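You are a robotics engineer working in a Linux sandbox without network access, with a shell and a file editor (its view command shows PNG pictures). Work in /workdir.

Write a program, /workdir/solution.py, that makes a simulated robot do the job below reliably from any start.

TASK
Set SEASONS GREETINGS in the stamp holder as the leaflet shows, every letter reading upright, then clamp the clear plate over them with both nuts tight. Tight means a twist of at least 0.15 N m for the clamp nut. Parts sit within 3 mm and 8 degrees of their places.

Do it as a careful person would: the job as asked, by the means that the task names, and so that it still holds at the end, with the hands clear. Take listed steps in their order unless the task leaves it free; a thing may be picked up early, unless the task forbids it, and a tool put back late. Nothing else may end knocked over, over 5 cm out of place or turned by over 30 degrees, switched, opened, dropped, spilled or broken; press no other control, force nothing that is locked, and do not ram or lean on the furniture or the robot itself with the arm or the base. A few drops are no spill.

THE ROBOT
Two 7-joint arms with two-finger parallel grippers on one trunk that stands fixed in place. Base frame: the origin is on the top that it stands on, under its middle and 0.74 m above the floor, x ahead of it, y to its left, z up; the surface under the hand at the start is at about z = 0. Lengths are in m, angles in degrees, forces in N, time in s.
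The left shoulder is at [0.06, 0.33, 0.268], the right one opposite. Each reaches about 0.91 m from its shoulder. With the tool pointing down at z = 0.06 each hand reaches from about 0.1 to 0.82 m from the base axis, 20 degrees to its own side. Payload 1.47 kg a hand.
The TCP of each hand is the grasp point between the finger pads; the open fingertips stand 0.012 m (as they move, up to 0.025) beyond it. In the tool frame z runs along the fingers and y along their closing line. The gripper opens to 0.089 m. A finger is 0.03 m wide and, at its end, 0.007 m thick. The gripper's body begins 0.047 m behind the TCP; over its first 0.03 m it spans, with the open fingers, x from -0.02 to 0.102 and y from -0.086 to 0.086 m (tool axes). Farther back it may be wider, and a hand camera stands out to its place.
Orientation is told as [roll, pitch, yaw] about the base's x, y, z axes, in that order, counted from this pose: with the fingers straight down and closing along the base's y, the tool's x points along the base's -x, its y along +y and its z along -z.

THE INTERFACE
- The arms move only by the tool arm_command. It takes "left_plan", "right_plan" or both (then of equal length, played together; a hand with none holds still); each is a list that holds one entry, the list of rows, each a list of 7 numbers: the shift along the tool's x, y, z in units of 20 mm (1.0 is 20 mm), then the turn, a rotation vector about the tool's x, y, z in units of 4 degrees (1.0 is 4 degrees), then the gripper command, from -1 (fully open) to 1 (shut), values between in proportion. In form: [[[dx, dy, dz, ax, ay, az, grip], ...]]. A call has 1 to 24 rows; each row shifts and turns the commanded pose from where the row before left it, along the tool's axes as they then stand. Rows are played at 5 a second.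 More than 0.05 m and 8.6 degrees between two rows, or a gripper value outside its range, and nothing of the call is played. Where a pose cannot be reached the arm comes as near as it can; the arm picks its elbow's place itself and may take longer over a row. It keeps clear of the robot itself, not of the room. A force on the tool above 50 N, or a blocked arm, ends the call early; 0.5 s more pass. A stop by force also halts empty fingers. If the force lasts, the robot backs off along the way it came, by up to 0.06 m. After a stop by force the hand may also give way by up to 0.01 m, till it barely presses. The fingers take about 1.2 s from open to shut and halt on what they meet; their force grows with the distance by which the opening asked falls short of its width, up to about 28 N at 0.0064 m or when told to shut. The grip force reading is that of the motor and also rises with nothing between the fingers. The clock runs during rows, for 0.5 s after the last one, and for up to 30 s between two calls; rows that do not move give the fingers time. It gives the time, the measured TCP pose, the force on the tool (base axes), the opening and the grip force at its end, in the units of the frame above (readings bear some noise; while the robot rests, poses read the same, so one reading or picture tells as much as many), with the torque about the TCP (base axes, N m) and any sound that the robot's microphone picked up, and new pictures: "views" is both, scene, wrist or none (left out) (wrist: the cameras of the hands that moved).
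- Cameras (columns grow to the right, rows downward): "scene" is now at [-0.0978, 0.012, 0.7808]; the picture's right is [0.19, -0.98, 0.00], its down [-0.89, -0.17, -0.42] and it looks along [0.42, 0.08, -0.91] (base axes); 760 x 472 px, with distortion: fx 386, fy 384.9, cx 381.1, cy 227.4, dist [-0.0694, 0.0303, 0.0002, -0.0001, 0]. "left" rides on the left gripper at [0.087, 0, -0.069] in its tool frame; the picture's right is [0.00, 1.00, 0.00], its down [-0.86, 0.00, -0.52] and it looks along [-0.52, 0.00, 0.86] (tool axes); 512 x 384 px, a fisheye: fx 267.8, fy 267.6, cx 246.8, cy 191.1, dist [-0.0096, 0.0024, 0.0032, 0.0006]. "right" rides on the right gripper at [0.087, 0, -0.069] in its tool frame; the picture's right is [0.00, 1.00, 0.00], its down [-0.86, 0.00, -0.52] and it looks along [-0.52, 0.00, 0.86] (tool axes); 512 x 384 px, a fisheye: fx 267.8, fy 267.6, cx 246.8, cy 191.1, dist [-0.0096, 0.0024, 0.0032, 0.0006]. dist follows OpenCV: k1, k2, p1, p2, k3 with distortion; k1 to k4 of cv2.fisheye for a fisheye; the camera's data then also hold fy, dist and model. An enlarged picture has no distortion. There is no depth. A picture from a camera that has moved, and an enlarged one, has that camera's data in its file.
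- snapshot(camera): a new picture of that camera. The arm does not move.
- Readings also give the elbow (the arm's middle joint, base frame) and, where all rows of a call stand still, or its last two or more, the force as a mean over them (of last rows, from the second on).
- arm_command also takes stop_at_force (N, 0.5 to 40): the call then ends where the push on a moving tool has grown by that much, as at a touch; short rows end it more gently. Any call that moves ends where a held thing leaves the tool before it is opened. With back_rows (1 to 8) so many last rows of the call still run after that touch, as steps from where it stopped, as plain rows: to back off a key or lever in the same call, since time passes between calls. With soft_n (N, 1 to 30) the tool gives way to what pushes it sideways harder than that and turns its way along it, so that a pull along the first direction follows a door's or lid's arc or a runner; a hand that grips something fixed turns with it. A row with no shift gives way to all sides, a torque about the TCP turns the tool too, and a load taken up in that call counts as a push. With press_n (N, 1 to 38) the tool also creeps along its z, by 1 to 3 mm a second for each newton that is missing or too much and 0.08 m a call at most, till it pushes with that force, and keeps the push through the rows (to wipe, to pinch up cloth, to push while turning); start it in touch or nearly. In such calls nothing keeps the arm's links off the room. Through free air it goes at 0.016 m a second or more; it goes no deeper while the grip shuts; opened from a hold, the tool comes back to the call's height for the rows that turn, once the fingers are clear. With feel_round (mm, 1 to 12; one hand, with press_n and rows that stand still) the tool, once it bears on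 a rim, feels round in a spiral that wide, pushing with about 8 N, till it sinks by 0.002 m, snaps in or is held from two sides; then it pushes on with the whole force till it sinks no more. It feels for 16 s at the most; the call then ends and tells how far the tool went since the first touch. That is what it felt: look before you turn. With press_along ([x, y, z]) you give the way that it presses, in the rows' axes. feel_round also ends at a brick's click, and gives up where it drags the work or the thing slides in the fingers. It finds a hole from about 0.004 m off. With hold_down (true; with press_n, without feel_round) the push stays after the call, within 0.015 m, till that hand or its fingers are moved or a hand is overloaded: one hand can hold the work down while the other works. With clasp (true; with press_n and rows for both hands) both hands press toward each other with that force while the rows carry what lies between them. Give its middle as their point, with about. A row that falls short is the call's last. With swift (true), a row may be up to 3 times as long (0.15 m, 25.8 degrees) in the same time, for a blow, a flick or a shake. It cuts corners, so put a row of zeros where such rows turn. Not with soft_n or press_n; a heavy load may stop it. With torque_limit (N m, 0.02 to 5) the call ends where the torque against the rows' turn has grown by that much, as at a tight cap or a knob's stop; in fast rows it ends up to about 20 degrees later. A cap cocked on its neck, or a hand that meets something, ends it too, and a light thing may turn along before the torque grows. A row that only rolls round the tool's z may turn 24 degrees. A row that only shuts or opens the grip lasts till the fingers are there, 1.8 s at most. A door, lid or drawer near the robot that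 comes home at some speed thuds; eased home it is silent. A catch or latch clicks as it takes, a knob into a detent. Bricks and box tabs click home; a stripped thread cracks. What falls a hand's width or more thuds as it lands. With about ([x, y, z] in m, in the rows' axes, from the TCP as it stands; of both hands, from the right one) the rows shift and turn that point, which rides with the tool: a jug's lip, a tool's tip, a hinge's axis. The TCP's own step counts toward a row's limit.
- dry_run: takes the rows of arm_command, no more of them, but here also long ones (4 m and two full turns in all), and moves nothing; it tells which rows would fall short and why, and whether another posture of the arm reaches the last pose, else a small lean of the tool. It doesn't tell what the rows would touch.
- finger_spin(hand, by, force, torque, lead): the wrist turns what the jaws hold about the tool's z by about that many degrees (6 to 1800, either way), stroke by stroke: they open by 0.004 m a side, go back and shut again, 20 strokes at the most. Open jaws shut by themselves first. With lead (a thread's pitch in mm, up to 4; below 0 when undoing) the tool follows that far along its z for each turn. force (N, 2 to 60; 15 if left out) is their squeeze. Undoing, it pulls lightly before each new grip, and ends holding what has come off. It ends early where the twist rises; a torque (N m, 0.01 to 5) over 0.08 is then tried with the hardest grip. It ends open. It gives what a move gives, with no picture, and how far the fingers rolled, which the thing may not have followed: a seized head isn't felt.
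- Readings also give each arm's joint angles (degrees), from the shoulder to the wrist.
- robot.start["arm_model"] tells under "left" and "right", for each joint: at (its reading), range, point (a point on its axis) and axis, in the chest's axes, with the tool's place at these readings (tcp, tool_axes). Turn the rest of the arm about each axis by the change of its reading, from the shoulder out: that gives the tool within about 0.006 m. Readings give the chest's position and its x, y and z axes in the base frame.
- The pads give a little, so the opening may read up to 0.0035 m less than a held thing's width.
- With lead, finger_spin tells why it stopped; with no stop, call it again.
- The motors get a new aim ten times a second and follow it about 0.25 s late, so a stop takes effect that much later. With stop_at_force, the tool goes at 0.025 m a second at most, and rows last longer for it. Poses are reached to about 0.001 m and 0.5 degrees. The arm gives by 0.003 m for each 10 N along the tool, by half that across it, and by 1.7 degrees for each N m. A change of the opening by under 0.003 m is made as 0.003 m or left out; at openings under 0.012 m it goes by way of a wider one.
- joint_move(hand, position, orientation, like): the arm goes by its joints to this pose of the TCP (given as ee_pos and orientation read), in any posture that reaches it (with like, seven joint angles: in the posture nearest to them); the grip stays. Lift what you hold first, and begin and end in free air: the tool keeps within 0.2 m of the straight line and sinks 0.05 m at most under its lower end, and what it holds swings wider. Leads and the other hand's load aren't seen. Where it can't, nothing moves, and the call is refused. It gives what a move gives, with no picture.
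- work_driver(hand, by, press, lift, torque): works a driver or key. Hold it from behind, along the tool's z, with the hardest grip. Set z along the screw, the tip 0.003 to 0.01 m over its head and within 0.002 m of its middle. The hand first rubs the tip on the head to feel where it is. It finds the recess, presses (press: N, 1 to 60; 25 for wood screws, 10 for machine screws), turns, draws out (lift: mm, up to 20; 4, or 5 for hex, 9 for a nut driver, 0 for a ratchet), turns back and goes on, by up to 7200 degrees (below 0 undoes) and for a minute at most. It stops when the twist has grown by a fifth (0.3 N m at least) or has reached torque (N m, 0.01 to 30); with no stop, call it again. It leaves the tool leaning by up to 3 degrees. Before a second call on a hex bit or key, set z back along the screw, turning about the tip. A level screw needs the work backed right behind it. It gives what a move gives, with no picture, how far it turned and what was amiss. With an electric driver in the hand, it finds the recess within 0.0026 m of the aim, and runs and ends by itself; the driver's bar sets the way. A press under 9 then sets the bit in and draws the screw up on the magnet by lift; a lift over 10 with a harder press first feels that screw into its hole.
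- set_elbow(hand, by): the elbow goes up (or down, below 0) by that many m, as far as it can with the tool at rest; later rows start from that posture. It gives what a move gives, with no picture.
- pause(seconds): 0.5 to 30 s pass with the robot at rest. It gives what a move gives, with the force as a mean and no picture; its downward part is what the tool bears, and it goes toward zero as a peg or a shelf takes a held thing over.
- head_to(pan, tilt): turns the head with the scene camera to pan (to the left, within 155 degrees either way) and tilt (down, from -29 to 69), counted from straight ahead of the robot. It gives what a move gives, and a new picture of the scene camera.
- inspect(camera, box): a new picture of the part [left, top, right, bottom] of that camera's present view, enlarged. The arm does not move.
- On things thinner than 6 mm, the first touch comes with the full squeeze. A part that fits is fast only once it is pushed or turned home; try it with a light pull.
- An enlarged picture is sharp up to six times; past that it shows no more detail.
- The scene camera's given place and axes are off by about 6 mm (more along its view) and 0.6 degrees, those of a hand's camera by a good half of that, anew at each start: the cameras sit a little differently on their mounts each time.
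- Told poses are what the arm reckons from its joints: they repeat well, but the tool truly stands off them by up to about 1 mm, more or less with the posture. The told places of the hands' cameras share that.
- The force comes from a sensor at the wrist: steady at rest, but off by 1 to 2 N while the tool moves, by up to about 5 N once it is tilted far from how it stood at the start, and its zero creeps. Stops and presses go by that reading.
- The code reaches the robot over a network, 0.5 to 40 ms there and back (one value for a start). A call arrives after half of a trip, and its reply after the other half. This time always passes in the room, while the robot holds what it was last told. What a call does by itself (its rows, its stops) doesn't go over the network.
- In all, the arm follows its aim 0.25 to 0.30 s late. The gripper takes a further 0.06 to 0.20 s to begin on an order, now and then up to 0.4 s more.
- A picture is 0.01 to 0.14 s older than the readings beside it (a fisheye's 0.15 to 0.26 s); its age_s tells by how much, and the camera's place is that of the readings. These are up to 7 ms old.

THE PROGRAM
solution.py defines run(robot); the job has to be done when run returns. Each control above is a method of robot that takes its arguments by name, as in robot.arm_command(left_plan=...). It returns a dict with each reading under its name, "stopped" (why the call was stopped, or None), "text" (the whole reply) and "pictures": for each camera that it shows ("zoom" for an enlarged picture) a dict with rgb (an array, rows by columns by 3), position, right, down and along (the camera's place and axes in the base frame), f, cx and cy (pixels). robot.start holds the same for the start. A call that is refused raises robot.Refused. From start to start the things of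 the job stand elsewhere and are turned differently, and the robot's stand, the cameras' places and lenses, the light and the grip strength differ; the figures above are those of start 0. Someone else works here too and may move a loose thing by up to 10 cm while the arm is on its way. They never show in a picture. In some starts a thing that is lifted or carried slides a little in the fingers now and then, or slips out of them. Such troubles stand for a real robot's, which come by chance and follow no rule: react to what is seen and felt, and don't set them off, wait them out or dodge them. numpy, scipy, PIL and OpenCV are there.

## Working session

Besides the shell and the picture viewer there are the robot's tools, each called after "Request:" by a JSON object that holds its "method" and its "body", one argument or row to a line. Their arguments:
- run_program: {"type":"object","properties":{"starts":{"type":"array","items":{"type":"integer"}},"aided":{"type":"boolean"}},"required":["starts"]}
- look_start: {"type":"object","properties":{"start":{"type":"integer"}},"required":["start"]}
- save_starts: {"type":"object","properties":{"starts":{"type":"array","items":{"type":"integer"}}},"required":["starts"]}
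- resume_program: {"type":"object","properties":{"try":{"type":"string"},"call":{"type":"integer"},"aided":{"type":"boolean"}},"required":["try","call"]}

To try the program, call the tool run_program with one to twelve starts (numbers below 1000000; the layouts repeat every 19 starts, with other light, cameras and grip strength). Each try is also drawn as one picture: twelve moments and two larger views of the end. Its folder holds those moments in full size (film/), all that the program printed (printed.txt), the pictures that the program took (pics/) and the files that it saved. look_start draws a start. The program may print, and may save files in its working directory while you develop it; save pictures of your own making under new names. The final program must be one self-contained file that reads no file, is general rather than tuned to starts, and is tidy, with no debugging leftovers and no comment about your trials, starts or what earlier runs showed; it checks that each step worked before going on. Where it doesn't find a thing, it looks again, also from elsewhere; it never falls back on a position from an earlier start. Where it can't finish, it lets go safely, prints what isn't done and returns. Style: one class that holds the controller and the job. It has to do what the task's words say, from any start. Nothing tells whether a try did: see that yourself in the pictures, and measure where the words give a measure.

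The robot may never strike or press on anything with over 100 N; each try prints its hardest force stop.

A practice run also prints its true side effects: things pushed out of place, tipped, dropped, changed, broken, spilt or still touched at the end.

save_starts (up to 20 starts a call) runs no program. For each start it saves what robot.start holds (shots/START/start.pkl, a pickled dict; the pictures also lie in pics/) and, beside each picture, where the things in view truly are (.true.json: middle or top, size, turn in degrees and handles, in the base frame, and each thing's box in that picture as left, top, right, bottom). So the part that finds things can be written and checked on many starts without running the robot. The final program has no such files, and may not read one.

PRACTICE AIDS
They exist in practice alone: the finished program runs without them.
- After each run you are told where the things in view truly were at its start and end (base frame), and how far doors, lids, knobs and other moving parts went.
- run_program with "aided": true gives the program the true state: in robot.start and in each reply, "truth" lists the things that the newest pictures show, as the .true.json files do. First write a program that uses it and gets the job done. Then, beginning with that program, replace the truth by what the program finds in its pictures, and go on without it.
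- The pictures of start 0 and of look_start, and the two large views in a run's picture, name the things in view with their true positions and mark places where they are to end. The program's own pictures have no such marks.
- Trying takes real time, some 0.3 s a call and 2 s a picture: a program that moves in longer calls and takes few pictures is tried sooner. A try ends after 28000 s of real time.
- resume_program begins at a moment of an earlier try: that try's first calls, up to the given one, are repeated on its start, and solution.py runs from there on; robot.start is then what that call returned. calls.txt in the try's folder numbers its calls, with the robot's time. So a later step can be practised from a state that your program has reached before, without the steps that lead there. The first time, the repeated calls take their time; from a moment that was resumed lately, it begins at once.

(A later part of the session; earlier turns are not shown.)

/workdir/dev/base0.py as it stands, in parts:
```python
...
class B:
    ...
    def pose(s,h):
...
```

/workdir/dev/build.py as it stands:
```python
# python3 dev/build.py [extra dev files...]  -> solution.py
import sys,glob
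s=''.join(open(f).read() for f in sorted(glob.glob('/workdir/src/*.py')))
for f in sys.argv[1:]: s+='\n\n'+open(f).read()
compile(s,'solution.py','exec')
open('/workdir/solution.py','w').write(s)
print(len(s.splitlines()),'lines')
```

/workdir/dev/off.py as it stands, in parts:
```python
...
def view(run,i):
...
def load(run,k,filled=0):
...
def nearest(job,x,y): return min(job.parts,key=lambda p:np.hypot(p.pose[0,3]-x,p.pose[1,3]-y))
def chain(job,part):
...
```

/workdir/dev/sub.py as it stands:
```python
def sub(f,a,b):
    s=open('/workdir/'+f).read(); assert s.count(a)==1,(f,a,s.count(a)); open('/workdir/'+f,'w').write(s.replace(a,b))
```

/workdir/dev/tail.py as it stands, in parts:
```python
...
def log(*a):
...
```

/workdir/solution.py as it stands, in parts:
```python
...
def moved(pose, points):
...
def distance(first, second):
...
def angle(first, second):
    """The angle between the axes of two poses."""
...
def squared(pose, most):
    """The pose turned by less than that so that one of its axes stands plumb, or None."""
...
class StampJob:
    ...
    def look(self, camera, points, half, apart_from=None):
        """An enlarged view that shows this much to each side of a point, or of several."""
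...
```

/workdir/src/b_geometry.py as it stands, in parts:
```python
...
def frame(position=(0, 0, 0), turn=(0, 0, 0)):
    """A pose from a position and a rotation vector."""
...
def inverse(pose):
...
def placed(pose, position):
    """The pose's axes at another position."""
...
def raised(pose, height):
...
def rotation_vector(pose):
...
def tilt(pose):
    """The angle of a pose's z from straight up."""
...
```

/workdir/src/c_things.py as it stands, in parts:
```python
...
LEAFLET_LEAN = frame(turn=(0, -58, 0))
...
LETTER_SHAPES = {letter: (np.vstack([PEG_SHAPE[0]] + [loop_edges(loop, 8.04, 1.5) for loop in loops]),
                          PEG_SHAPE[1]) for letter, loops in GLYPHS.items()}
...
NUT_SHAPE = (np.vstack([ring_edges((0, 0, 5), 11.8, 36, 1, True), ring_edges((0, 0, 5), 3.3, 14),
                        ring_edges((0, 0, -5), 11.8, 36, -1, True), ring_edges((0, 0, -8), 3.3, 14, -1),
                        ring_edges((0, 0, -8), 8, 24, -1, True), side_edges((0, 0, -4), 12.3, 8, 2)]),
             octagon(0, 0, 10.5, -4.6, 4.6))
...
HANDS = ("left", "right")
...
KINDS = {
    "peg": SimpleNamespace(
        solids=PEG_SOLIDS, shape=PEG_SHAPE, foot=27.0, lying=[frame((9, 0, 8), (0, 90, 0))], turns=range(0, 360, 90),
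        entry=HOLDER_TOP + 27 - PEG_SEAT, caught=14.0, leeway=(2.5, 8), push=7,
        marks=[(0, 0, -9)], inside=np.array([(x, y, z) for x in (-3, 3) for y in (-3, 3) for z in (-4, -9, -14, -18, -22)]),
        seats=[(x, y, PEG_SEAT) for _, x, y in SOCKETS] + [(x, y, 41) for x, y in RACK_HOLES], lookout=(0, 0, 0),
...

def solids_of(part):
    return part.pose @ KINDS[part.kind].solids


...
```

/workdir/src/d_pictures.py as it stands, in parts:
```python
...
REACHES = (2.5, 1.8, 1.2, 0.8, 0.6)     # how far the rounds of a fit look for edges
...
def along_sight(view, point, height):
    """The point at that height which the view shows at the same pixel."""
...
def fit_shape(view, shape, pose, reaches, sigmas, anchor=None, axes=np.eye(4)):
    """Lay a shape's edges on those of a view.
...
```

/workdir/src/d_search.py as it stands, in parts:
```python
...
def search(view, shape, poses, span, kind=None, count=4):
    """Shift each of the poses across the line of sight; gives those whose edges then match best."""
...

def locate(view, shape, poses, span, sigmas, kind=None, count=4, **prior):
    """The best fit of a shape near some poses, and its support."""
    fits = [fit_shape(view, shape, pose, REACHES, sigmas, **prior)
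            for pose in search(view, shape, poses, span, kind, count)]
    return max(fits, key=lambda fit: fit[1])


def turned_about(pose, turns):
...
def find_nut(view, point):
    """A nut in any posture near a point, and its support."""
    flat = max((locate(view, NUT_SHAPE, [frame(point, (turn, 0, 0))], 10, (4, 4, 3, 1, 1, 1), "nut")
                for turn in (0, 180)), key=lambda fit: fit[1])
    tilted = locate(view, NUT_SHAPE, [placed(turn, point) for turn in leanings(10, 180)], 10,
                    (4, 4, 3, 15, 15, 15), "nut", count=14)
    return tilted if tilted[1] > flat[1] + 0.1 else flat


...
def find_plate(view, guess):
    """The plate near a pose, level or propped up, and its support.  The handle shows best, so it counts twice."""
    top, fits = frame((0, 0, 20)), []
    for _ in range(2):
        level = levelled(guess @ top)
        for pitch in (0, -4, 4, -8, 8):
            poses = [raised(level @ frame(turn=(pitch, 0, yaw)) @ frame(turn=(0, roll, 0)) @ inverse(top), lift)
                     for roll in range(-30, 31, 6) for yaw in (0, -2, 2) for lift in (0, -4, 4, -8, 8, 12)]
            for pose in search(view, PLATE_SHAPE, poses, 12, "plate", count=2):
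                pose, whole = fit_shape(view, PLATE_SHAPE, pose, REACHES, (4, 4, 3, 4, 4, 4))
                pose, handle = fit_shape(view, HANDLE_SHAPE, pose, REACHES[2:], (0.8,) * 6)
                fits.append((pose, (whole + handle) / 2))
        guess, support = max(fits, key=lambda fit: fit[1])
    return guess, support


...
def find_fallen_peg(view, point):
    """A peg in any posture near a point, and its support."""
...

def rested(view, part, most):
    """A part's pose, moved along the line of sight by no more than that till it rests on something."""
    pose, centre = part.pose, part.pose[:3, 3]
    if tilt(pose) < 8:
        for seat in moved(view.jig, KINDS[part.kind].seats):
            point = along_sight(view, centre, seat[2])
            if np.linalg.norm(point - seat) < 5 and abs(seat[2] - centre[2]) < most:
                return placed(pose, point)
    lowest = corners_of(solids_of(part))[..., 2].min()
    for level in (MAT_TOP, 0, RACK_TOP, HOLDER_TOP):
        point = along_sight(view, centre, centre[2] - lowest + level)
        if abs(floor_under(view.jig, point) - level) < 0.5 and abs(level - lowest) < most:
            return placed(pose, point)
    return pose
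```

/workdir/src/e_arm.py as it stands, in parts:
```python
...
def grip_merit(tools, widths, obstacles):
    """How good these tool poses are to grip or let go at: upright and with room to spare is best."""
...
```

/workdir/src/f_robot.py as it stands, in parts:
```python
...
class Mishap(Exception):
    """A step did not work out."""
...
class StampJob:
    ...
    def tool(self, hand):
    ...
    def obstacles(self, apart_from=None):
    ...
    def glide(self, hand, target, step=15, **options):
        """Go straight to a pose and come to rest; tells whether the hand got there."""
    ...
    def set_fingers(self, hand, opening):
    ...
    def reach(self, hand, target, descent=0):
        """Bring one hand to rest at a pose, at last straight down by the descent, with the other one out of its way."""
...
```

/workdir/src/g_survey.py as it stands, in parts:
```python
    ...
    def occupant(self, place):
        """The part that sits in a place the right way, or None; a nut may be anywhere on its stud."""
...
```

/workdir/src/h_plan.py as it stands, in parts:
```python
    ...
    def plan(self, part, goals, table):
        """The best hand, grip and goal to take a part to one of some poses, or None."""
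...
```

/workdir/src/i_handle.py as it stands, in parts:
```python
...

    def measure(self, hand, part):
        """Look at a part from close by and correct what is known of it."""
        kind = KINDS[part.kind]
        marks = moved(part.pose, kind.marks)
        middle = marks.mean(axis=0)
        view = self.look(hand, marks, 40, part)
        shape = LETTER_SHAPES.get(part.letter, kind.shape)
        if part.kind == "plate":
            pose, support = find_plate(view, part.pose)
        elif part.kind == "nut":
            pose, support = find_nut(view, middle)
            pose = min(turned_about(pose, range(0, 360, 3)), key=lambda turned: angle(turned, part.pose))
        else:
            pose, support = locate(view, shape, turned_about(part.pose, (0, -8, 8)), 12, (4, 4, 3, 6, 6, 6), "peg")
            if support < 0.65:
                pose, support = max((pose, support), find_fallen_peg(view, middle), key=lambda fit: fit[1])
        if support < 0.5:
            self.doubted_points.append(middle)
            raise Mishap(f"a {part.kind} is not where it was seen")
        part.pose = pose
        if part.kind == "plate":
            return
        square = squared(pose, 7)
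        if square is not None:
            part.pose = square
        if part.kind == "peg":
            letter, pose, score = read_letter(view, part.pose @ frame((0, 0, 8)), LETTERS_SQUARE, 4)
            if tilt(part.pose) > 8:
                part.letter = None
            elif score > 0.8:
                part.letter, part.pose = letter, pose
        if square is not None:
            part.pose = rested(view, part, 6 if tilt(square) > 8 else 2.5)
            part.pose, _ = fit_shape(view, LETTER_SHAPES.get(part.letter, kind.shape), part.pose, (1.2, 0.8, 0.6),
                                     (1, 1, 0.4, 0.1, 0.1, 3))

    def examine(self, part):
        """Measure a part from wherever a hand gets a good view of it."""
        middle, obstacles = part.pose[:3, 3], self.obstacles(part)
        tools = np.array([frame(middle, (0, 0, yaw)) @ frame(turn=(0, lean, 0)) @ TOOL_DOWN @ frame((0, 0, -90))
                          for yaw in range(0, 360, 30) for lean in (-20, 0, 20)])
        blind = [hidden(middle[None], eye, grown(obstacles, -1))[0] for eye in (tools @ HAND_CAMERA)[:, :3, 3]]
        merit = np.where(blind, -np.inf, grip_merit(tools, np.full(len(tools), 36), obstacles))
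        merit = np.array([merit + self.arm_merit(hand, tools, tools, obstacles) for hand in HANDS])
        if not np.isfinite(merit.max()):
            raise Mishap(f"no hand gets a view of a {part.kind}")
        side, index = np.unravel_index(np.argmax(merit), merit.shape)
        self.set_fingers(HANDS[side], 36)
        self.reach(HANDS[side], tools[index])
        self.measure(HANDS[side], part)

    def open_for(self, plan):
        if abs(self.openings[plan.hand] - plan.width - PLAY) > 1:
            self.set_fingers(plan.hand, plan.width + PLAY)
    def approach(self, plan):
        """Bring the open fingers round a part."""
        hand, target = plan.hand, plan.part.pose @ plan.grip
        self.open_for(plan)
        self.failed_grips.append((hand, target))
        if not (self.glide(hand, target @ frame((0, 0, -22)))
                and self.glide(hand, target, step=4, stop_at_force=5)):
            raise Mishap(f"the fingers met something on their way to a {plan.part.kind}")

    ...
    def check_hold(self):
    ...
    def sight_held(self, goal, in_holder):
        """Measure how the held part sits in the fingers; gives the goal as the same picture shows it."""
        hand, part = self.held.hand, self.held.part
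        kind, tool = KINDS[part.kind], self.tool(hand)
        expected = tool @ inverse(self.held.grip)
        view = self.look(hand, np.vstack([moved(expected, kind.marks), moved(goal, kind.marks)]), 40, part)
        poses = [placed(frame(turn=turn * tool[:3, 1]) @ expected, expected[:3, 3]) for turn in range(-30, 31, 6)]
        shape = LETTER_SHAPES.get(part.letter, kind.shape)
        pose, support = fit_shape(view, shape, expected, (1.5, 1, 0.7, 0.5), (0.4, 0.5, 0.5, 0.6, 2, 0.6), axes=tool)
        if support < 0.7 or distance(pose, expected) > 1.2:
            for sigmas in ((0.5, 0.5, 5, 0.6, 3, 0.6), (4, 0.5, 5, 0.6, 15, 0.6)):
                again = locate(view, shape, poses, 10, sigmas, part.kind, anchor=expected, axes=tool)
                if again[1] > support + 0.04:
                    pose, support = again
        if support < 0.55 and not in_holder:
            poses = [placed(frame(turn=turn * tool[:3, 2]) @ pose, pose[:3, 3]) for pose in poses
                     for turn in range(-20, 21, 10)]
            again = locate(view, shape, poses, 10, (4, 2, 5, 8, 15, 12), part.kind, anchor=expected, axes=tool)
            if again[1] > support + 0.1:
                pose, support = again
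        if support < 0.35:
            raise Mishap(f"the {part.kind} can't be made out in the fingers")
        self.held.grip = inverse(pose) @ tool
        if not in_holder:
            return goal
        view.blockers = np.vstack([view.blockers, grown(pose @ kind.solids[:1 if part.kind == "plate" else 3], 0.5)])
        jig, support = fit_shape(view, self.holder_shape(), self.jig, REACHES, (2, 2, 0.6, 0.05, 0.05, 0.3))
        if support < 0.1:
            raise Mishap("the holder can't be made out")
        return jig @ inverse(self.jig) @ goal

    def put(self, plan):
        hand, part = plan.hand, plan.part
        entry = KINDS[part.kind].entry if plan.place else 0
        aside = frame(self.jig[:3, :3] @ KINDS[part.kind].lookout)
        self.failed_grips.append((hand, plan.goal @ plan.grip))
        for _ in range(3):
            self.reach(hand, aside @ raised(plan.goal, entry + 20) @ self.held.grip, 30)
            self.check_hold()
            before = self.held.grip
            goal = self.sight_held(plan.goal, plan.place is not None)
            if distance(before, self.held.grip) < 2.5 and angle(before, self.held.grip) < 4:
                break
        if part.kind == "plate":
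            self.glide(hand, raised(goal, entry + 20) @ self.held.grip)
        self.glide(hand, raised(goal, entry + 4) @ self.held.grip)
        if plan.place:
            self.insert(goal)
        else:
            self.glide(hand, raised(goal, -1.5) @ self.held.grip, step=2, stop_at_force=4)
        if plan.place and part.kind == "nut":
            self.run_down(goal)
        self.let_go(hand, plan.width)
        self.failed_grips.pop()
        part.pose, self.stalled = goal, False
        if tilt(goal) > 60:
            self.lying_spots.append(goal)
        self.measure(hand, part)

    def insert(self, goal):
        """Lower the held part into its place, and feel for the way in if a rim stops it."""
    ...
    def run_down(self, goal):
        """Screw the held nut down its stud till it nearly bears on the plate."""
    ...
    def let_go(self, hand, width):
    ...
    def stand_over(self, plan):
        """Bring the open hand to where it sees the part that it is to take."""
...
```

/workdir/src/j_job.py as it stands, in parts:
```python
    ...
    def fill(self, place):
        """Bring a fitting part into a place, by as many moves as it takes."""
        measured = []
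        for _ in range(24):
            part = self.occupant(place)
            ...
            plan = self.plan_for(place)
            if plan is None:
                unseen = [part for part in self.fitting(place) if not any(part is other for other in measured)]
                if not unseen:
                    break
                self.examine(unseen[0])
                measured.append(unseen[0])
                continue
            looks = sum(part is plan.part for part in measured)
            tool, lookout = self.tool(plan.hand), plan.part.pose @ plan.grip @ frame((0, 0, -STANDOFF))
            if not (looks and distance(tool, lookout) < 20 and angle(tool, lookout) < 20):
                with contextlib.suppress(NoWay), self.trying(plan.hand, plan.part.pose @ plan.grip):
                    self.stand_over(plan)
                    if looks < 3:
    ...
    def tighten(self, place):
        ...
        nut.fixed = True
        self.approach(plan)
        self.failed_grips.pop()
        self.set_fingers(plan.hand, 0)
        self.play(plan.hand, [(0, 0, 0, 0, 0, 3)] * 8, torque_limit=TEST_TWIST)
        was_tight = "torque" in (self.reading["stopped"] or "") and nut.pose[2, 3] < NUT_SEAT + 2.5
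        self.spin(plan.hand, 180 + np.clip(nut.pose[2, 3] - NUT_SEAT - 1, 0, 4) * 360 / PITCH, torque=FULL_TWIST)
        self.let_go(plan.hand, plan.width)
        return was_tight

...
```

```bash
cd /workdir; cat > /tmp/e3.py <<'E'
exec(open('dev/sub.py').read())
sub('src/i_handle.py','''    def measure(self, hand, part):''','''    @contextlib.contextmanager
    def trying(self, hand, pose):
        """Note a tool pose as one that has failed, unless the enclosed steps succeed."""
        self.failed_grips.append((hand, pose))
        yield
        self.failed_grips.pop()

    def measure(self, hand, part):''')
sub('src/i_handle.py','''        if not np.isfinite(merit.max()):
            raise Mishap(f"no hand gets a view of a {part.kind}")
        side, index = np.unravel_index(np.argmax(merit), merit.shape)
        self.set_fingers(HANDS[side], 36)
        self.reach(HANDS[side], tools[index])
        self.measure(HANDS[side], part)
''','''        if not np.isfinite(merit.max()):
            self.doubted_points.append(middle)
            raise Mishap(f"no hand gets a view of a {part.kind}")
        side, index = np.unravel_index(np.argmax(merit), merit.shape)
        with self.trying(HANDS[side], tools[index]):
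            self.set_fingers(HANDS[side], 36)
            self.reach(HANDS[side], tools[index])
            self.measure(HANDS[side], part)
''')
sub('src/i_handle.py','''        self.failed_grips.append((hand, target))
''','')
sub('src/i_handle.py','''        self.approach(plan)
        self.held = SimpleNamespace(hand=hand, part=part, grip=inverse(part.pose) @ self.tool(hand), width=plan.width,
                                    origin=self.tool(hand))
        self.set_fingers(hand, 0)
        self.check_hold()
        self.failed_grips.pop()
''','''        with self.trying(hand, part.pose @ plan.grip):
            self.approach(plan)
            self.held = SimpleNamespace(hand=hand, part=part, grip=inverse(part.pose) @ self.tool(hand),
                                        width=plan.width, origin=self.tool(hand))
            self.set_fingers(hand, 0)
            self.check_hold()
''')
sub('src/i_handle.py','''    def put(self, plan):
        hand, part = plan.hand, plan.part
        entry = KINDS[part.kind].entry if plan.place else 0
        aside = frame(self.jig[:3, :3] @ KINDS[part.kind].lookout)
        self.failed_grips.append((hand, plan.goal @ plan.grip))
''','''    def line_up(self, plan):
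        """Bring the held part close over its goal; gives the goal as the hand sees it."""
        hand, part = plan.hand, plan.part
        entry = KINDS[part.kind].entry if plan.place else 0
        aside = frame(self.jig[:3, :3] @ KINDS[part.kind].lookout)
''')
sub('src/i_handle.py','''        if plan.place:
            self.insert(goal)
        else:
            self.glide(hand, raised(goal, -1.5) @ self.held.grip, step=2, stop_at_force=4)
        if plan.place and part.kind == "nut":
            self.run_down(goal)
        self.let_go(hand, plan.width)
        self.failed_grips.pop()
''','''        return goal

    def put(self, plan):
        hand, part = plan.hand, plan.part
        with self.trying(hand, plan.goal @ plan.grip):
            goal = self.line_up(plan)
            if plan.place:
                self.insert(goal)
            else:
                self.glide(hand, raised(goal, -1.5) @ self.held.grip, step=2, stop_at_force=4)
            if plan.place and part.kind == "nut":
                self.run_down(goal)
        self.let_go(hand, plan.width)
''')
sub('src/j_job.py','''        if plan is None:
            raise Mishap("a nut can't be reached")
        nut.fixed = False
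        self.stand_over(plan)
        self.measure(plan.hand, nut)
        if self.occupant(place) is None:
            raise Mishap("a nut is not on its stud")
        nut.fixed = True
        self.approach(plan)
        self.failed_grips.pop()
''','''        if plan is None:
            self.failed_grips.clear()
            raise Mishap("a nut can't be reached")
        with self.trying(plan.hand, nut.pose @ plan.grip):
            self.stand_over(plan)
            nut.fixed = False
            self.measure(plan.hand, nut)
            if self.occupant(place) is None:
                raise Mishap("a nut is not on its stud")
            nut.fixed = True
            self.approach(plan)
''')
E
python3 /tmp/e3.py; python3 dev/build.py dev/tail.py; rm -f /tmp/parts_035*; export OMP_NUM_THREADS=1; (python3 dev/kin.py 035_start62 035_start68 035_start79 035_start75 035_start57 035_start61 > /tmp/o0 2>&1 & python3 dev/kin.py 035_start66 035_start67 035_start69 035_start72 035_start73 035_start83 > /tmp/o1 2>&1; wait); cat /tmp/o0 /tmp/o1
```

```text
1890 lines
035_start62 layout 5 {} OK 28s swings 84
     r aside peg[503, -243, 8] t180 37/52->[382, -196, 35] t90
     r aside peg[382, -196, 35] t90 45/45->[378, -188, 54] t0
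     l FINAL O[265, -256, 37] t0 0/0->[361, 41, 40] t0
     l FINAL G[199, -248, 37] t0 0/0->[319, 141, 40] t0
     r FINAL E[244, 360, 37] t0 0/0->[319, 81, 40] t0
     l aside nut[239, -61, 18] t0 0/0->[235, -135, 18] t0
     l aside nut[190, -24, 18] t0 0/0->[425, 46, 18] t0
     l aside plate[137, 142, 4] t11 18/15->[230, 60, 22] t0
035_start68 layout 11 {} OK 26s swings 75
     r FINAL E[184, 295, 37] t0 0/0->[319, 50, 40] t0
     l aside T[306, 322, 37] t0 0/0->[378, 259, 54] t0
     r FINAL G[274, 316, 37] t0 0/0->[319, -50, 40] t0
     r aside plate[164, -138, 16] t15 16/15->[230, 10, 22] t0
     r aside nut[137, 43, 8] t0 0/0->[205, 45, 18] t0
     l aside nut[171, 146, 13] t46 46/0->[235, -115, 18] t0
035_start79 layout 3 {} OK 25s swings 86
     r FINAL E[265, 341, 37] t0 0/0->[411, 100, 40] t0
     l FINAL A[249, -232, 37] t0 0/0->[411, 80, 40] t0
     l aside peg[265, 424, 8] t91 38/52->[427, 261, 54] t0
     l aside nut[219, -148, 10] t27 3/30->[255, -125, 18] t0
     r aside nut[220, 330, 13] t89 2/60->[305, 45, 21] t30
035_start75 layout 18 {} FAIL no G could be brought to its place 40s swings 54
     r FINAL E[239, 351, 37] t0 0/0->[369, 100, 40] t0
     l FINAL E[264, -254, 37] t0 0/0->[369, 80, 40] t0
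     r aside peg[533, -137, 22] t46 37/11->[436, -146, 35] t90
     r aside peg[436, -146, 35] t90 45/45->[428, -141, 54] t0
035_start57 layout 0 {} OK 24s swings 73
     r FINAL E[293, 307, 37] t0 0/0->[361, 50, 40] t0
     l FINAL A[233, -286, 37] t0 0/0->[361, 30, 40] t0
     l FINAL G[254, -151, 37] t0 0/0->[319, 90, 40] t0
     r FINAL G[231, 304, 37] t0 0/0->[319, -50, 40] t0
     r aside plate[146, 188, 14] t2 13/15->[230, 10, 22] t0
     l aside nut[133, -22, 8] t0 8/7->[205, -25, 18] t0
     l aside nut[119, -156, 8] t0 7/7->[378, 259, 35] t0
035_start61 layout 4 {} OK 20s swings 75
     r aside peg[474, 328, 9] t87 50/38->[305, -5, 37] t0
     l aside nut[221, -294, 12] t42 5/38->[372, 161, 35] t0
     r FINAL nut[372, 161, 35] t0 0/0->[390, -150, 61] t0
035_start66 layout 9 {} OK 39s swings 82
     r aside peg[552, -200, 8] t92 2/0->[432, -181, 35] t90
     r aside peg[432, -181, 35] t90 53/37->[427, -189, 54] t0
     r aside peg[470, -305, 9] t87 27/60->[427, -141, 54] t0
     r aside peg[298, -320, 8] t88 2/0->[372, -198, 35] t90
     r aside peg[372, -198, 35] t90 45/45->[372, -189, 54] t0
     r FINAL nut[280, 316, 18] t0 0/0->[390, -50, 61] t0
035_start67 layout 10 {'nut': 1} OK 12s swings 65
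035_start69 layout 12 {} OK 25s swings 83
     l FINAL O[266, -247, 37] t0 0/0->[411, 40, 40] t0
     r aside peg[550, -186, 8] t90 2/0->[428, -180, 35] t90
     r aside peg[428, -180, 35] t90 52/38->[373, -141, 54] t0
     r aside nut[216, 176, 8] t0 0/0->[475, -35, 18] t0
035_start72 layout 15 {} OK 28s swings 82
     r aside peg[535, 4, 21] t53 29/23->[435, -145, 35] t90
     r aside peg[435, -145, 35] t90 45/45->[427, -140, 54] t0
     l aside peg[270, 438, 8] t180 38/53->[432, 270, 35] t90
     l aside peg[432, 270, 35] t90 45/45->[295, -64, 37] t0
035_start73 layout 16 {} OK 17s swings 67
     r FINAL E[249, 345, 37] t0 0/0->[369, 100, 40] t0
     r FINAL nut[191, 230, 8] t0 0/0->[390, 170, 61] t0
     l aside nut[221, -129, 13] t47 5/45->[255, -125, 18] t0
035_start83 layout 7 {} OK 28s swings 72
     r FINAL E[251, 230, 37] t0 0/0->[361, 51, 40] t0
     l FINAL A[252, -256, 37] t0 0/0->[361, 31, 40] t0
     l FINAL G[223, -303, 37] t0 0/0->[318, 90, 40] t0
     r aside peg[485, -22, 20] t52 7/45->[323, -238, 54] t0
     r aside nut[82, 68, 8] t0 23/22->[205, 45, 18] t0
     l aside nut[170, -254, 10] t25 17/37->[424, 106, 18] t0
```

```bash
cd /workdir; grep -v "locate\|fit v\|glide" runs/035_start75/log.txt | awk '$1>440 && $1<690' | cut -c1-200; python3 dev/crops.py 035_start75 520 -150 10
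```

```text
 449.1   604 c307   travel left [300. 380. 440.] [-11. -39.  -0. 115.  -0. 104. -11.]
 451.8   605 c308   travel right [ 534. -160.  105.] [ 19.  16.   1. 119.  -0.  46. -40.]
 452.7   610 c310 measure peg None [ 535.47 -161.28    8.1 ] [46.6 96.5 96.4] tilt 90 
 452.7   612 c310 plan G ('left', None, [535.0, -161.0, 8.0], 'tilt 37/38', [-9.0, -0.0, 24.0], ('aside', [428.0, 270.0, 35.0], 90))
 458.7   616 c311   travel right [ 300. -350.  440.] [ -4. -40.  -0. 116.  -0. 104.  -4.]
 461.9   618 c312   travel left [ 508. -183.   68.] [ 61.  60.  -1.  58. -38.  74. 113.]
 462.8   620 c314 measure peg None [ 536.15 -161.14    7.97] [46.8 96.3 96.3] tilt 90 
 462.8   622 c314 plan G ('left', None, [536.0, -161.0, 8.0], 'tilt 38/38', [-9.0, -0.0, 24.0], ('aside', [428.0, 270.0, 35.0], 90))
 474.8   632 c320   travel left [428. 262. 109.] [ 29.   6.  -1. 134. -36.  64. 141.]
 476.9   635 c322 held shift [0.05 0.33 0.04] [-0.  -0.2  0. ] goal [0. 0. 0.] 
 479.5   637 c324   stopped arm_command stopped in row 4 (left hand): the force on the tool changed  [[0.1, 2.2, -0.1], [0.4, 0.5, 0.0]]
 481.7   640 c327 measure peg None [428.1  269.99  34.92] [   0.  -127.3 -127.3] tilt 90 
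 481.7   642 c327 plan G ('left', None, [428.0, 270.0, 35.0], 'tilt 45/45', [12.0, -0.0, 22.5], ('aside', [285.0, -65.0, 37.0], 0))
 487.6   645 c330   travel left [428. 309.  91.] [-17.   7.  -2. 139.  49.  63.  36.]
 488.5   647 c332 measure peg None [428.24 272.51  34.59] [   0.  -127.3 -127.2] tilt 90 
 488.5   648 c332 plan G ('left', None, [428.0, 273.0, 35.0], 'tilt 45/45', [12.0, -0.0, 22.5], ('aside', [285.0, -65.0, 37.0], 0))
 498.3   656 c337 MISHAP in call joint_move was refused: it found no way there; nothing moved
 499.4   656 c338 MISHAP in call joint_move was refused: it found no way there; nothing moved
 503.8   661 c340 MISHAP in call joint_move was refused: it found no way there; nothing moved
 511.9   669 c343 MISHAP in call joint_move was refused: it found no way there; nothing moved
 516.0   673 c344 MISHAP in call joint_move was refused: it found no way there; nothing moved
 516.0   673 c344 MISHAP in travel the left hand has no free way
 516.0   673 c344 RECOVER holds True
 519.6   676 c346   travel left [428. 280. 114.] [-19.   2.   4. 141.  50.  63.  41.]
 529.5   686 c352   travel left [300. 380. 440.] [-10. -39.  -1. 115.  -0. 104. -11.]
 529.5   713 c361 survey S(486,11,37) nut(289,-197,18) nut(138,183,8) plate(203,20,14) peg(428,269,35 t88)
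 529.5   714 c361 plan G ('left', None, [428.0, 269.0, 35.0], 'tilt 43/45', [12.0, -0.0, 22.5], ('aside', [428.0, 261.0, 54.0], 0))
 547.4   723 c362   travel left [426. 307.  93.] [-15.   5.  -3. 142.  50.  60.  36.]
 548.3   725 c364 measure peg None [428.99 272.32  34.61] [  0.3 127.2 127.1] tilt 90 
 548.3   726 c364 plan G ('left', None, [429.0, 272.0, 35.0], 'tilt 45/45', [12.0, -0.0, 22.5], ('aside', [428.0, 261.0, 54.0], 0))
 558.4   737 c370   stopped joint_move stopped (left hand): the held thing left the tool; the commanded pose is now the measured one [[-0.5, 0.8, 0.0], [0.1, 0.7, -0.1]]
 558.4   737 c370 MISHAP in travel the left hand was stopped on its way
 558.4   737 c370 RECOVER holds False
 564.0   742 c373   travel left [300. 380. 440.] [-11. -39.  -0. 115.  -0. 104. -11.]
 564.0   773 c382 survey S(486,11,37) nut(138,183,8) plate(204,20,12) nut(289,-197,18) peg(475,292,18 t90)
 564.0   776 c382 plan G ('left', None, [475.0, 292.0, 18.0], 'tilt 1/0', [-28.8, -1.9, 20.5], ('aside', [475.0, 114.0, 18.0], 90))
 592.4   792 c384   travel left [494. 270.  84.] [  8.   7.   0. 135.  -2.  37. -33.]
 593.3   794 c386 measure peg None [456.52 293.38  25.65] [  33.4 -107.6 -107.6] tilt 90 
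 593.3   799 c386 plan G None
 593.3   799 c386 MISHAP in fill no G can be taken
 593.3   799 c386 RECOVER holds False
 602.7   805 c388   travel left [300. 380. 440.] [-11. -39.  -0. 115.  -0. 104. -11.]
 602.7   833 c397 survey S(486,11,37) plate(204,20,13) nut(138,183,8) nut(289,-197,18) peg(475,292,18 t90)
 602.7   837 c397 plan G ('left', None, [475.0, 292.0, 18.0], 'tilt 1/0', [-28.8, -1.9, 20.5], ('aside', [475.0, 114.0, 18.0], 90))
 628.0   852 c398   travel left [494. 270.  84.] [  2.   8.   6. 134.  -3.  38. -32.]
 628.9   856 c400 measure peg None [459.58 289.88  28.95] [  32.9 -108.  -108. ] tilt 90 
 628.9   857 c400 plan G ('left', None, [460.0, 290.0, 29.0], 'tilt 0/0', [0.0, -0.0, 24.0], ('aside', [475.0, 184.0, 18.0], 90))
 634.4   861 c402   travel left [460. 290.  98.] [ -1.  -1.   6. 142.   0.  39. -51.]
 635.3   863 c404 measure peg None [463.34 285.73  34.8 ] [  33.5 -107.5 -107.5] tilt 90 
 635.3   864 c404 plan G ('left', None, [463.0, 286.0, 35.0], 'tilt 45/45', [12.0, -0.0, 22.5], ('aside', [285.0, -65.0, 37.0], 0))
 641.3   868 c407   travel left [441. 318.  91.] [-10.  -4.  -5. 154.  77.  43.  44.]
 642.2   870 c409 measure peg None [462.25 288.73  34.74] [  33.4 -107.6 -107.6] tilt 90 
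 642.2   871 c409 plan G ('left', None, [462.0, 289.0, 35.0], 'tilt 45/45', [12.0, -0.0, 22.5], ('aside', [285.0, -65.0, 37.0], 0))
 653.9   883 c415   travel left [273. -86.  94.] [ 77.  35.  -0.  96. -29.  86. 149.]
 655.0   886 c417 held shift [-2.07 -0.36  3.  ] [-0.2  0.2  0. ] goal [0. 0. 0.] 
 656.1   888 c419 held shift [-0.11 -0.11  0.14] [-0.   0.2  0.1] goal [0. 0. 0.] 
 661.1   895 c424 measure peg G [285.58 -65.29  36.89] [ -0.   -0.  150.1] tilt 0 
 661.1   896 c424 plan G ('left', 'G', [286.0, -65.0, 37.0], 'tilt 0/0', [-9.0, -0.0, 20.5], 'FINAL')
 663.8   898 c426   travel left [290. -57. 102.] [ 58.   7.   1. 131.  -0.  42. 120.]
 664.7   900 c428 measure peg G [285.42 -65.6   37.07] [  0.  -0. 150.] tilt 0 
 664.7   900 c428 plan G ('left', 'G', [285.0, -66.0, 37.0], 'tilt 0/0', [-9.0, -0.0, 20.5], 'FINAL')
 674.9   912 c433   travel left [369.  -9. 129.] [ 42.   6.   6. 128.  -1.  47. -42.]
 676.0   914 c435 held shift [-0.14  0.28  1.67] [ 0.1  0.5 -0. ] goal [-0.18  0.03 -0.56] 
 680.6   923 c437   stopped arm_command stopped in row 14 (left hand): the force on the tool changed [[-0.4, 0.5, 0.2], [0.2, 1.1, 0.0]]
 682.8   926 c440 measure peg G [369.43  -0.81  39.95] [-0.  -0.   0.4] tilt 0 
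 682.8   926 c440 plan S ('left', 'S', [486.0, 11.0, 37.0], 'tilt 0/0', [6.0, 0.0, 18.5], 'FINAL')
 685.5   928 c442   travel left [481.  14. 101.] [ 36.  20.   1. 114.  -0.  47.   7.]
 686.4   930 c444 measure peg S [485.87  10.89  37.  ] [  -0.     0.  -120.2] tilt 0 
 686.4   930 c444 plan S ('left', 'S', [486.0, 11.0, 37.0], 'tilt 0/0', [6.0, 0.0, 18.5], 'FINAL')
```

View /workdir/scratch/a.png

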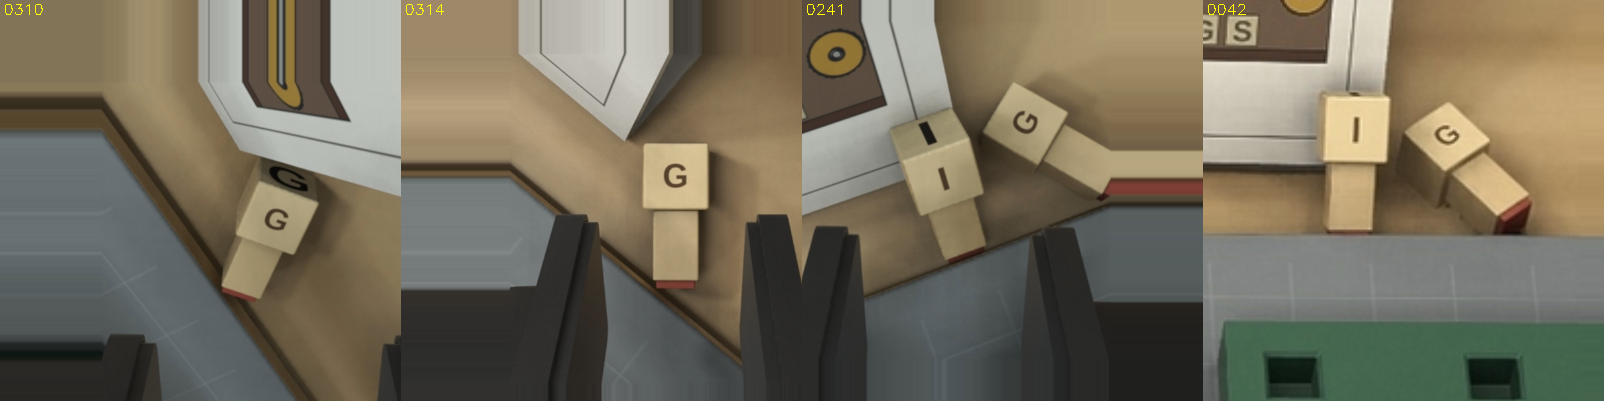

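```bash
cd /workdir; ls -d runs/*start18 runs/*start2 runs/*start21 runs/*start40 runs/*start59 runs/*start37 runs/*start56 2>/dev/null; cat > /tmp/m1.py <<'E'
exec(open('/workdir/dev/off.py').read())
rng=np.random.default_rng(0)
job=load('035_start75',0,0)
g=nearest(job,536,-161); print(g.pose[:3,3],rotation_vector(g.pose)); i=nearest(job,533,-137); job.parts=[p for p in job.parts if p is not i and (p is g or p.kind!='peg')]
base=frame([536.15,-161.14,7.97],[46.8,96.3,96.3]); leaf=job.leaflet
print(inverse(job.jig)@leaf@inverse(LEAFLET_LEAN))
PLAY=int(sys.argv[1])
for k in range(8):
    g.pose=placed(frame(turn=(0,0,rng.normal(0,1)))@base,base[:3,3]+rng.normal(0,.7,3)*(1,1,.2)); job.leaflet=frame(rng.normal(0,1.5,3)*(1,1,0))@leaf
    t=KINDS['peg'].grips; n=np.isfinite(grip_merit(g.pose@t.poses,t.widths,job.obstacles(g))).sum()
    print(PLAY,n,end=' '); job.lying_spots=[]; chain(job,g)
E
export OMP_NUM_THREADS=1; (python3 /tmp/m1.py 10 > /tmp/o0 2>&1 & python3 /tmp/m1.py 5 > /tmp/o1 2>&1; wait); cat /tmp/o0 /tmp/o1
```

```text
runs/006_start18
runs/006_start2
runs/029_start18
runs/029_start2
runs/030_start18
runs/030_start2
runs/031_start21
runs/033_start40
runs/034_start59
[ 534.5 -160.6   14.3] [ -78.1  -66.  -135.2]
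[[  1.    0.    0.  152. ]
 [ -0.    1.    0.    4.7]
 [ -0.   -0.    1.    1. ]
 [  0.    0.    0.    1. ]]
10 16 peg None [ 536.1 -160.7    8. ] t90: l w16 37/38 [485.  94.] t90 3s -> l w16 52/38 [485. 165.] t0 1s
10 11 peg None [ 535.7 -162.     7.9] t90: l w16 30/30 [485.  94.] t90 3s -> l w16 52/38 [485. 165.] t0 1s
10 19 peg None [ 535.6 -161.5    7.9] t90: l w16 37/38 [485.  94.] t90 3s -> l w16 52/38 [485. 165.] t0 1s
10 18 peg None [ 535.7 -160.9    8.1] t90: l w16 22/23 [485.  94.] t90 2s -> l w16 52/38 [485. 165.] t0 1s
10 16 peg None [ 536.3 -161.8    7.9] t90: l w16 37/38 [485.  94.] t90 2s -> l w16 52/38 [485. 165.] t0 1s
10 20 peg None [ 535.7 -161.2    8.1] t90: l w16 22/23 [485.  94.] t90 2s -> l w16 52/38 [485. 165.] t0 1s
10 30 peg None [ 536.7 -161.     7.9] t90: r w16 7/8 [ 428. -132.] t90 2s -> r w16 37/53 [475. -55.] t0 1s
10 22 peg None [ 536.4 -162.     8. ] t90: l w16 22/23 [485.  94.] t90 3s -> l w16 52/38 [485. 165.] t0 1s
[ 534.5 -160.6   14.3] [ -78.1  -66.  -135.2]
[[  1.    0.    0.  152. ]
 [ -0.    1.    0.    4.7]
 [ -0.   -0.    1.    1. ]
 [  0.    0.    0.    1. ]]
5 16 peg None [ 536.1 -160.7    8. ] t90: l w16 37/38 [485.  94.] t90 3s -> l w16 52/38 [485. 165.] t0 1s
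5 12 peg None [ 535.7 -162.     7.9] t90: l w16 15/15 [485.  94.] t90 3s -> l w16 52/38 [485. 165.] t0 1s
5 20 peg None [ 535.6 -161.5    7.9] t90: l w16 15/15 [485.  94.] t90 3s -> l w16 52/38 [485. 165.] t0 1s
5 19 peg None [ 535.7 -160.9    8.1] t90: l w16 15/15 [485.  94.] t90 2s -> l w16 52/38 [485. 165.] t0 1s
5 16 peg None [ 536.3 -161.8    7.9] t90: l w16 37/38 [485.  94.] t90 2s -> l w16 52/38 [485. 165.] t0 1s
5 24 peg None [ 535.7 -161.2    8.1] t90: r w16 0/0 [ 428. -132.] t90 3s -> r w16 37/53 [475. -55.] t0 1s
5 32 peg None [ 536.7 -161.     7.9] t90: r w16 7/8 [ 428. -132.] t90 2s -> r w16 37/53 [475. -55.] t0 1s
5 24 peg None [ 536.4 -162.     8. ] t90: l w16 15/15 [485.  94.] t90 2s -> l w16 52/38 [485. 165.] t0 1s
```

```bash
cd /workdir; cat > /tmp/m2.py <<'E'
exec(open('/workdir/dev/off.py').read())
np.set_printoptions(precision=2)
def deeper(view,shape,pose):
    return [fit_shape(view,shape,placed(pose,along_sight(view,pose[:3,3],pose[2,3]+lift)),REACHES,(4,4,3,8,8,8)) for lift in (-18,-9,9,18,27)]
n=0
for d in sorted(glob.glob('/workdir/runs/03[345]*')):
    run=d.split('/')[-1]; L=open(d+'/log.txt').read().split('\n')
    for k,l in enumerate(L):
        m=re.search(r' c(\d+) (measure|MISHAP in measure a) (peg|nut)',l)
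        if not m: continue
        fits=[x for x in L[max(0,k-7):k] if 'locate v%s '%m[1] in x]
        if not fits: continue
        fits=[re.search(r'sup (\S+) \[(.*?)\] \[(.*?)\]',x) for x in fits]; b=max(fits,key=lambda x:float(x[1]))
        n+=1
        if float(b[1])>0.78: continue
        v=view(run,int(m[1])); p=frame(np.array(b[2].split(),float),np.array(b[3].split(),float)); sh=KINDS[m[3]].shape
        s0=fit_shape(v,sh,p,(.6,),(.01,)*6)[1]
        q,s=max(deeper(v,sh,p),key=lambda f:f[1])
        if s>s0+.02 or s0<.62: print(run,m[1],m[3],b[1],'%.2f'%s0,p[:3,3],'t%.0f'%tilt(p),'-> %.2f'%s,q[:3,3],'t%.0f'%tilt(q))
print(n)
E
python3 /tmp/m2.py
```

```text
033_start44 420 peg 0.56 0.52 [362.23 116.66  35.36] t106 -> 0.56 [361.5  107.98  40.61] t107
033_start44 492 peg 0.31 0.33 [-82.14 475.07  10.39] t146 -> 0.26 [-81.89 473.96  17.26] t148
033_start44 566 peg 0.26 0.25 [220.9  610.06  27.98] t18 -> 0.26 [219.18 607.14  18.48] t18
034_start58 193 peg 0.76 0.76 [557.95 360.04   8.13] t89 -> 0.83 [558.31 360.71   9.19] t88
034_start58 269 peg 0.42 0.40 [ 418.6  -150.02   41.99] t91 -> 0.40 [ 473.9  -234.75   68.72] t92
034_start58 425 peg 0.78 0.82 [420.14 363.52  36.28] t0 -> 0.88 [420.59 363.15  36.89] t1
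034_start63 227 peg 0.73 0.69 [569.76 292.44   8.44] t178 -> 0.84 [568.94 290.13   7.83] t179
034_start65 402 nut 0.40 0.42 [302.36 325.45  12.06] t87 -> 0.49 [296.92 324.8    3.84] t88
034_start71 243 peg 0.78 0.79 [375.61 -65.15  36.35] t1 -> 0.83 [375.26 -65.13  37.5 ] t0
035_start57 269 peg 0.78 0.82 [230.73 303.79  36.66] t0 -> 0.85 [230.76 303.12  37.34] t0
035_start68 286 peg 0.75 0.81 [274.82 315.11  36.21] t1 -> 0.92 [275.6  315.01  37.12] t1
035_start69 173 peg 0.76 0.70 [369.65 139.24  39.88] t1 -> 0.80 [369.61 138.68  40.62] t1
035_start69 404 nut 0.14 0.15 [155.28  54.17   3.83] t118 -> 0.17 [164.39  53.89  21.89] t117
035_start72 172 peg 0.77 0.75 [369.25 140.9   40.67] t2 -> 0.77 [369.07 142.45  38.15] t1
035_start72 343 peg 0.76 0.77 [294.84 -63.15  37.04] t0 -> 0.91 [295.47 -63.11  37.64] t1
035_start73 172 peg 0.75 0.72 [369.44 141.32  39.87] t1 -> 0.77 [369.37 140.73  40.61] t1
035_start75 310 peg 0.77 0.76 [ 535.77 -160.9     8.79] t91 -> 0.81 [ 534.96 -162.11    6.22] t92
035_start75 386 peg 0.55 0.58 [456.54 293.34  25.64] t86 -> 0.82 [463.44 286.5   33.95] t90
035_start75 400 peg 0.67 0.67 [459.24 290.3   28.95] t87 -> 0.79 [464.3  285.22  35.18] t91
035_start75 440 peg 0.78 0.76 [369.54  -0.63  39.68] t1 -> 0.81 [369.55   0.37  38.06] t1
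035_start83 304 peg 0.78 0.55 [376.62 211.4   51.73] t9 -> 0.58 [370.5  221.17  49.5 ] t11
1056
```

```bash
cd /workdir; cat > /tmp/e4.py <<'E'
exec(open('dev/sub.py').read())
sub('src/i_handle.py','''        marks = moved(part.pose, kind.marks)
        middle = marks.mean(axis=0)
        view = self.look(hand, marks, 40, part)
        shape = LETTER_SHAPES.get(part.letter, kind.shape)
        if part.kind == "plate":
            pose, support = find_plate(view, part.pose)
        elif part.kind == "nut":
            pose, support = find_nut(view, middle)
            pose = min(turned_about(pose, range(0, 360, 3)), key=lambda turned: angle(turned, part.pose))
        else:
            pose, support = locate(view, shape, turned_about(part.pose, (0, -8, 8)), 12, (4, 4, 3, 6, 6, 6), "peg")
            if support < 0.65:
                pose, support = max((pose, support), find_fallen_peg(view, middle), key=lambda fit: fit[1])
        if support < 0.5:
            self.doubted_points.append(middle)
            raise Mishap(f"a {part.kind} is not where it was seen")
        part.pose = pose
        if part.kind == "plate":
            return
        square = squared(pose, 7)
        if square is not None:
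            part.pose = square
        if part.kind == "peg":
''','''        view = self.look(hand, moved(part.pose, KINDS[part.kind].marks), 40, part)
        pose, support = find_again(view, part)
        if support < 0.5:
            self.doubted_points.append(middle_of(part))
            raise Mishap(f"a {part.kind} is not where it was seen")
        square = None if part.kind == "plate" else squared(pose, 7)
        part.pose = pose if square is None else square
        if part.kind == "peg":
''')
sub('src/i_handle.py','''        """Look at a part from close by and correct what is known of it."""
        kind = KINDS[part.kind]
''','''        """Look at a part from close by and correct what is known of it."""
''')
sub('src/i_handle.py','''            part.pose, _ = fit_shape(view, LETTER_SHAPES.get(part.letter, kind.shape), part.pose, (1.2, 0.8, 0.6),
                                     (1, 1, 0.4, 0.1, 0.1, 3))
''','''            part.pose, _ = fit_shape(view, shape_of(part), part.pose, REACHES[2:], (1, 1, 0.4, 0.1, 0.1, 3))
''')
sub('src/i_handle.py','''        shape = LETTER_SHAPES.get(part.letter, kind.shape)
''','''        shape = shape_of(part)
''')
sub('src/c_things.py','''def solids_of(part):''','''def shape_of(part):
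    return LETTER_SHAPES.get(part.letter, KINDS[part.kind].shape)


def middle_of(part):
    return moved(part.pose, KINDS[part.kind].marks).mean(axis=0)


def solids_of(part):''')
sub('src/d_search.py','''def locate(view, shape, poses, span, sigmas, kind=None, count=4, **prior):
    """The best fit of a shape near some poses, and its support."""
    fits = [fit_shape(view, shape, pose, REACHES, sigmas, **prior)
            for pose in search(view, shape, poses, span, kind, count)]
    return max(fits, key=lambda fit: fit[1])
''','''def best_of(fits):
    return max(fits, key=lambda fit: fit[1])


def clearly_better(first, second, margin):
    """The second fit if its support is higher by that much, else the first."""
    return second if second[1] > first[1] + margin else first


def locate(view, shape, poses, span, sigmas, kind=None, count=4, **prior):
    """The best fit of a shape near some poses, and its support."""
    return best_of(fit_shape(view, shape, pose, REACHES, sigmas, **prior)
                   for pose in search(view, shape, poses, span, kind, count))
''')
sub('src/d_search.py','''    flat = max((locate(view, NUT_SHAPE, [frame(point, (turn, 0, 0))], 10, (4, 4, 3, 1, 1, 1), "nut")
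                for turn in (0, 180)), key=lambda fit: fit[1])
''','''    flat = best_of(locate(view, NUT_SHAPE, [frame(point, (turn, 0, 0))], 10, (4, 4, 3, 1, 1, 1), "nut")
                   for turn in (0, 180))
''')
sub('src/d_search.py','''    return tilted if tilted[1] > flat[1] + 0.1 else flat
''','''    return clearly_better(flat, tilted, 0.1)
''')
sub('src/d_search.py','''        guess, support = max(fits, key=lambda fit: fit[1])
''','''        guess, support = best_of(fits)
''')
sub('src/d_search.py','''def rested(view, part, most):''','''def find_again(view, part):
    """The pose that a close view shows for a known part, and its support."""
    if part.kind == "plate":
        return find_plate(view, part.pose)
    if part.kind == "nut":
        pose, support = find_nut(view, middle_of(part))
        fit = min(turned_about(pose, range(0, 360, 3)), key=lambda turned: angle(turned, part.pose)), support
    else:
        fit = locate(view, shape_of(part), turned_about(part.pose, (0, -8, 8)), 12, (4, 4, 3, 6, 6, 6), "peg")
        if fit[1] < 0.65:
            fit = best_of([fit, find_fallen_peg(view, middle_of(part))])
    if fit[1] < 0.7:
        centre = fit[0][:3, 3]
        depths = [placed(fit[0], along_sight(view, centre, centre[2] + lift)) for lift in (-18, -9, 9, 18, 27)]
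        fit = clearly_better(fit, best_of(fit_shape(view, KINDS[part.kind].shape, pose, REACHES, (4, 4, 3, 8, 8, 8))
                                          for pose in depths), 0.08)
    return fit


def rested(view, part, most):''')
sub('src/i_handle.py','''        pose, support = fit_shape(view, shape, expected, (1.5, 1, 0.7, 0.5), (0.4, 0.5, 0.5, 0.6, 2, 0.6), axes=tool)
        if support < 0.7 or distance(pose, expected) > 1.2:
            for sigmas in ((0.5, 0.5, 5, 0.6, 3, 0.6), (4, 0.5, 5, 0.6, 15, 0.6)):
                again = locate(view, shape, poses, 10, sigmas, part.kind, anchor=expected, axes=tool)
                if again[1] > support + 0.04:
                    pose, support = again
        if support < 0.55 and not in_holder:
            poses = [placed(frame(turn=turn * tool[:3, 2]) @ pose, pose[:3, 3]) for pose in poses
                     for turn in range(-20, 21, 10)]
            again = locate(view, shape, poses, 10, (4, 2, 5, 8, 15, 12), part.kind, anchor=expected, axes=tool)
            if again[1] > support + 0.1:
                pose, support = again
        if support < 0.35:
''','''        prior = {"anchor": expected, "axes": tool}
        fit = fit_shape(view, shape, expected, (1.5, 1, 0.7, 0.5), (0.4, 0.5, 0.5, 0.6, 2, 0.6), **prior)
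        if fit[1] < 0.7 or distance(fit[0], expected) > 1.2:
            for sigmas in ((0.5, 0.5, 5, 0.6, 3, 0.6), (4, 0.5, 5, 0.6, 15, 0.6)):
                fit = clearly_better(fit, locate(view, shape, poses, 10, sigmas, part.kind, **prior), 0.04)
        if fit[1] < 0.55 and not in_holder:
            poses = [placed(frame(turn=turn * tool[:3, 2]) @ pose, pose[:3, 3])
                     for pose in poses for turn in range(-20, 21, 10)]
            fit = clearly_better(fit, locate(view, shape, poses, 10, (4, 2, 5, 8, 15, 12), part.kind, **prior), 0.1)
        pose, support = fit
        if support < 0.35:
''')
E
python3 /tmp/e4.py; python3 dev/build.py dev/tail.py; python3 -m pyflakes solution.py 2>/dev/null | head; sed -n '/def measure/,/def examine/p' src/i_handle.py
```

```text
1906 lines
    def measure(self, hand, part):
        """Look at a part from close by and correct what is known of it."""
        view = self.look(hand, moved(part.pose, KINDS[part.kind].marks), 40, part)
        pose, support = find_again(view, part)
        if support < 0.5:
            self.doubted_points.append(middle_of(part))
            raise Mishap(f"a {part.kind} is not where it was seen")
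        square = None if part.kind == "plate" else squared(pose, 7)
        part.pose = pose if square is None else square
        if part.kind == "peg":
            letter, pose, score = read_letter(view, part.pose @ frame((0, 0, 8)), LETTERS_SQUARE, 4)
            if tilt(part.pose) > 8:
                part.letter = None
            elif score > 0.8:
                part.letter, part.pose = letter, pose
        if square is not None:
            part.pose = rested(view, part, 6 if tilt(square) > 8 else 2.5)
            part.pose, _ = fit_shape(view, shape_of(part), part.pose, REACHES[2:], (1, 1, 0.4, 0.1, 0.1, 3))

    def examine(self, part):
```

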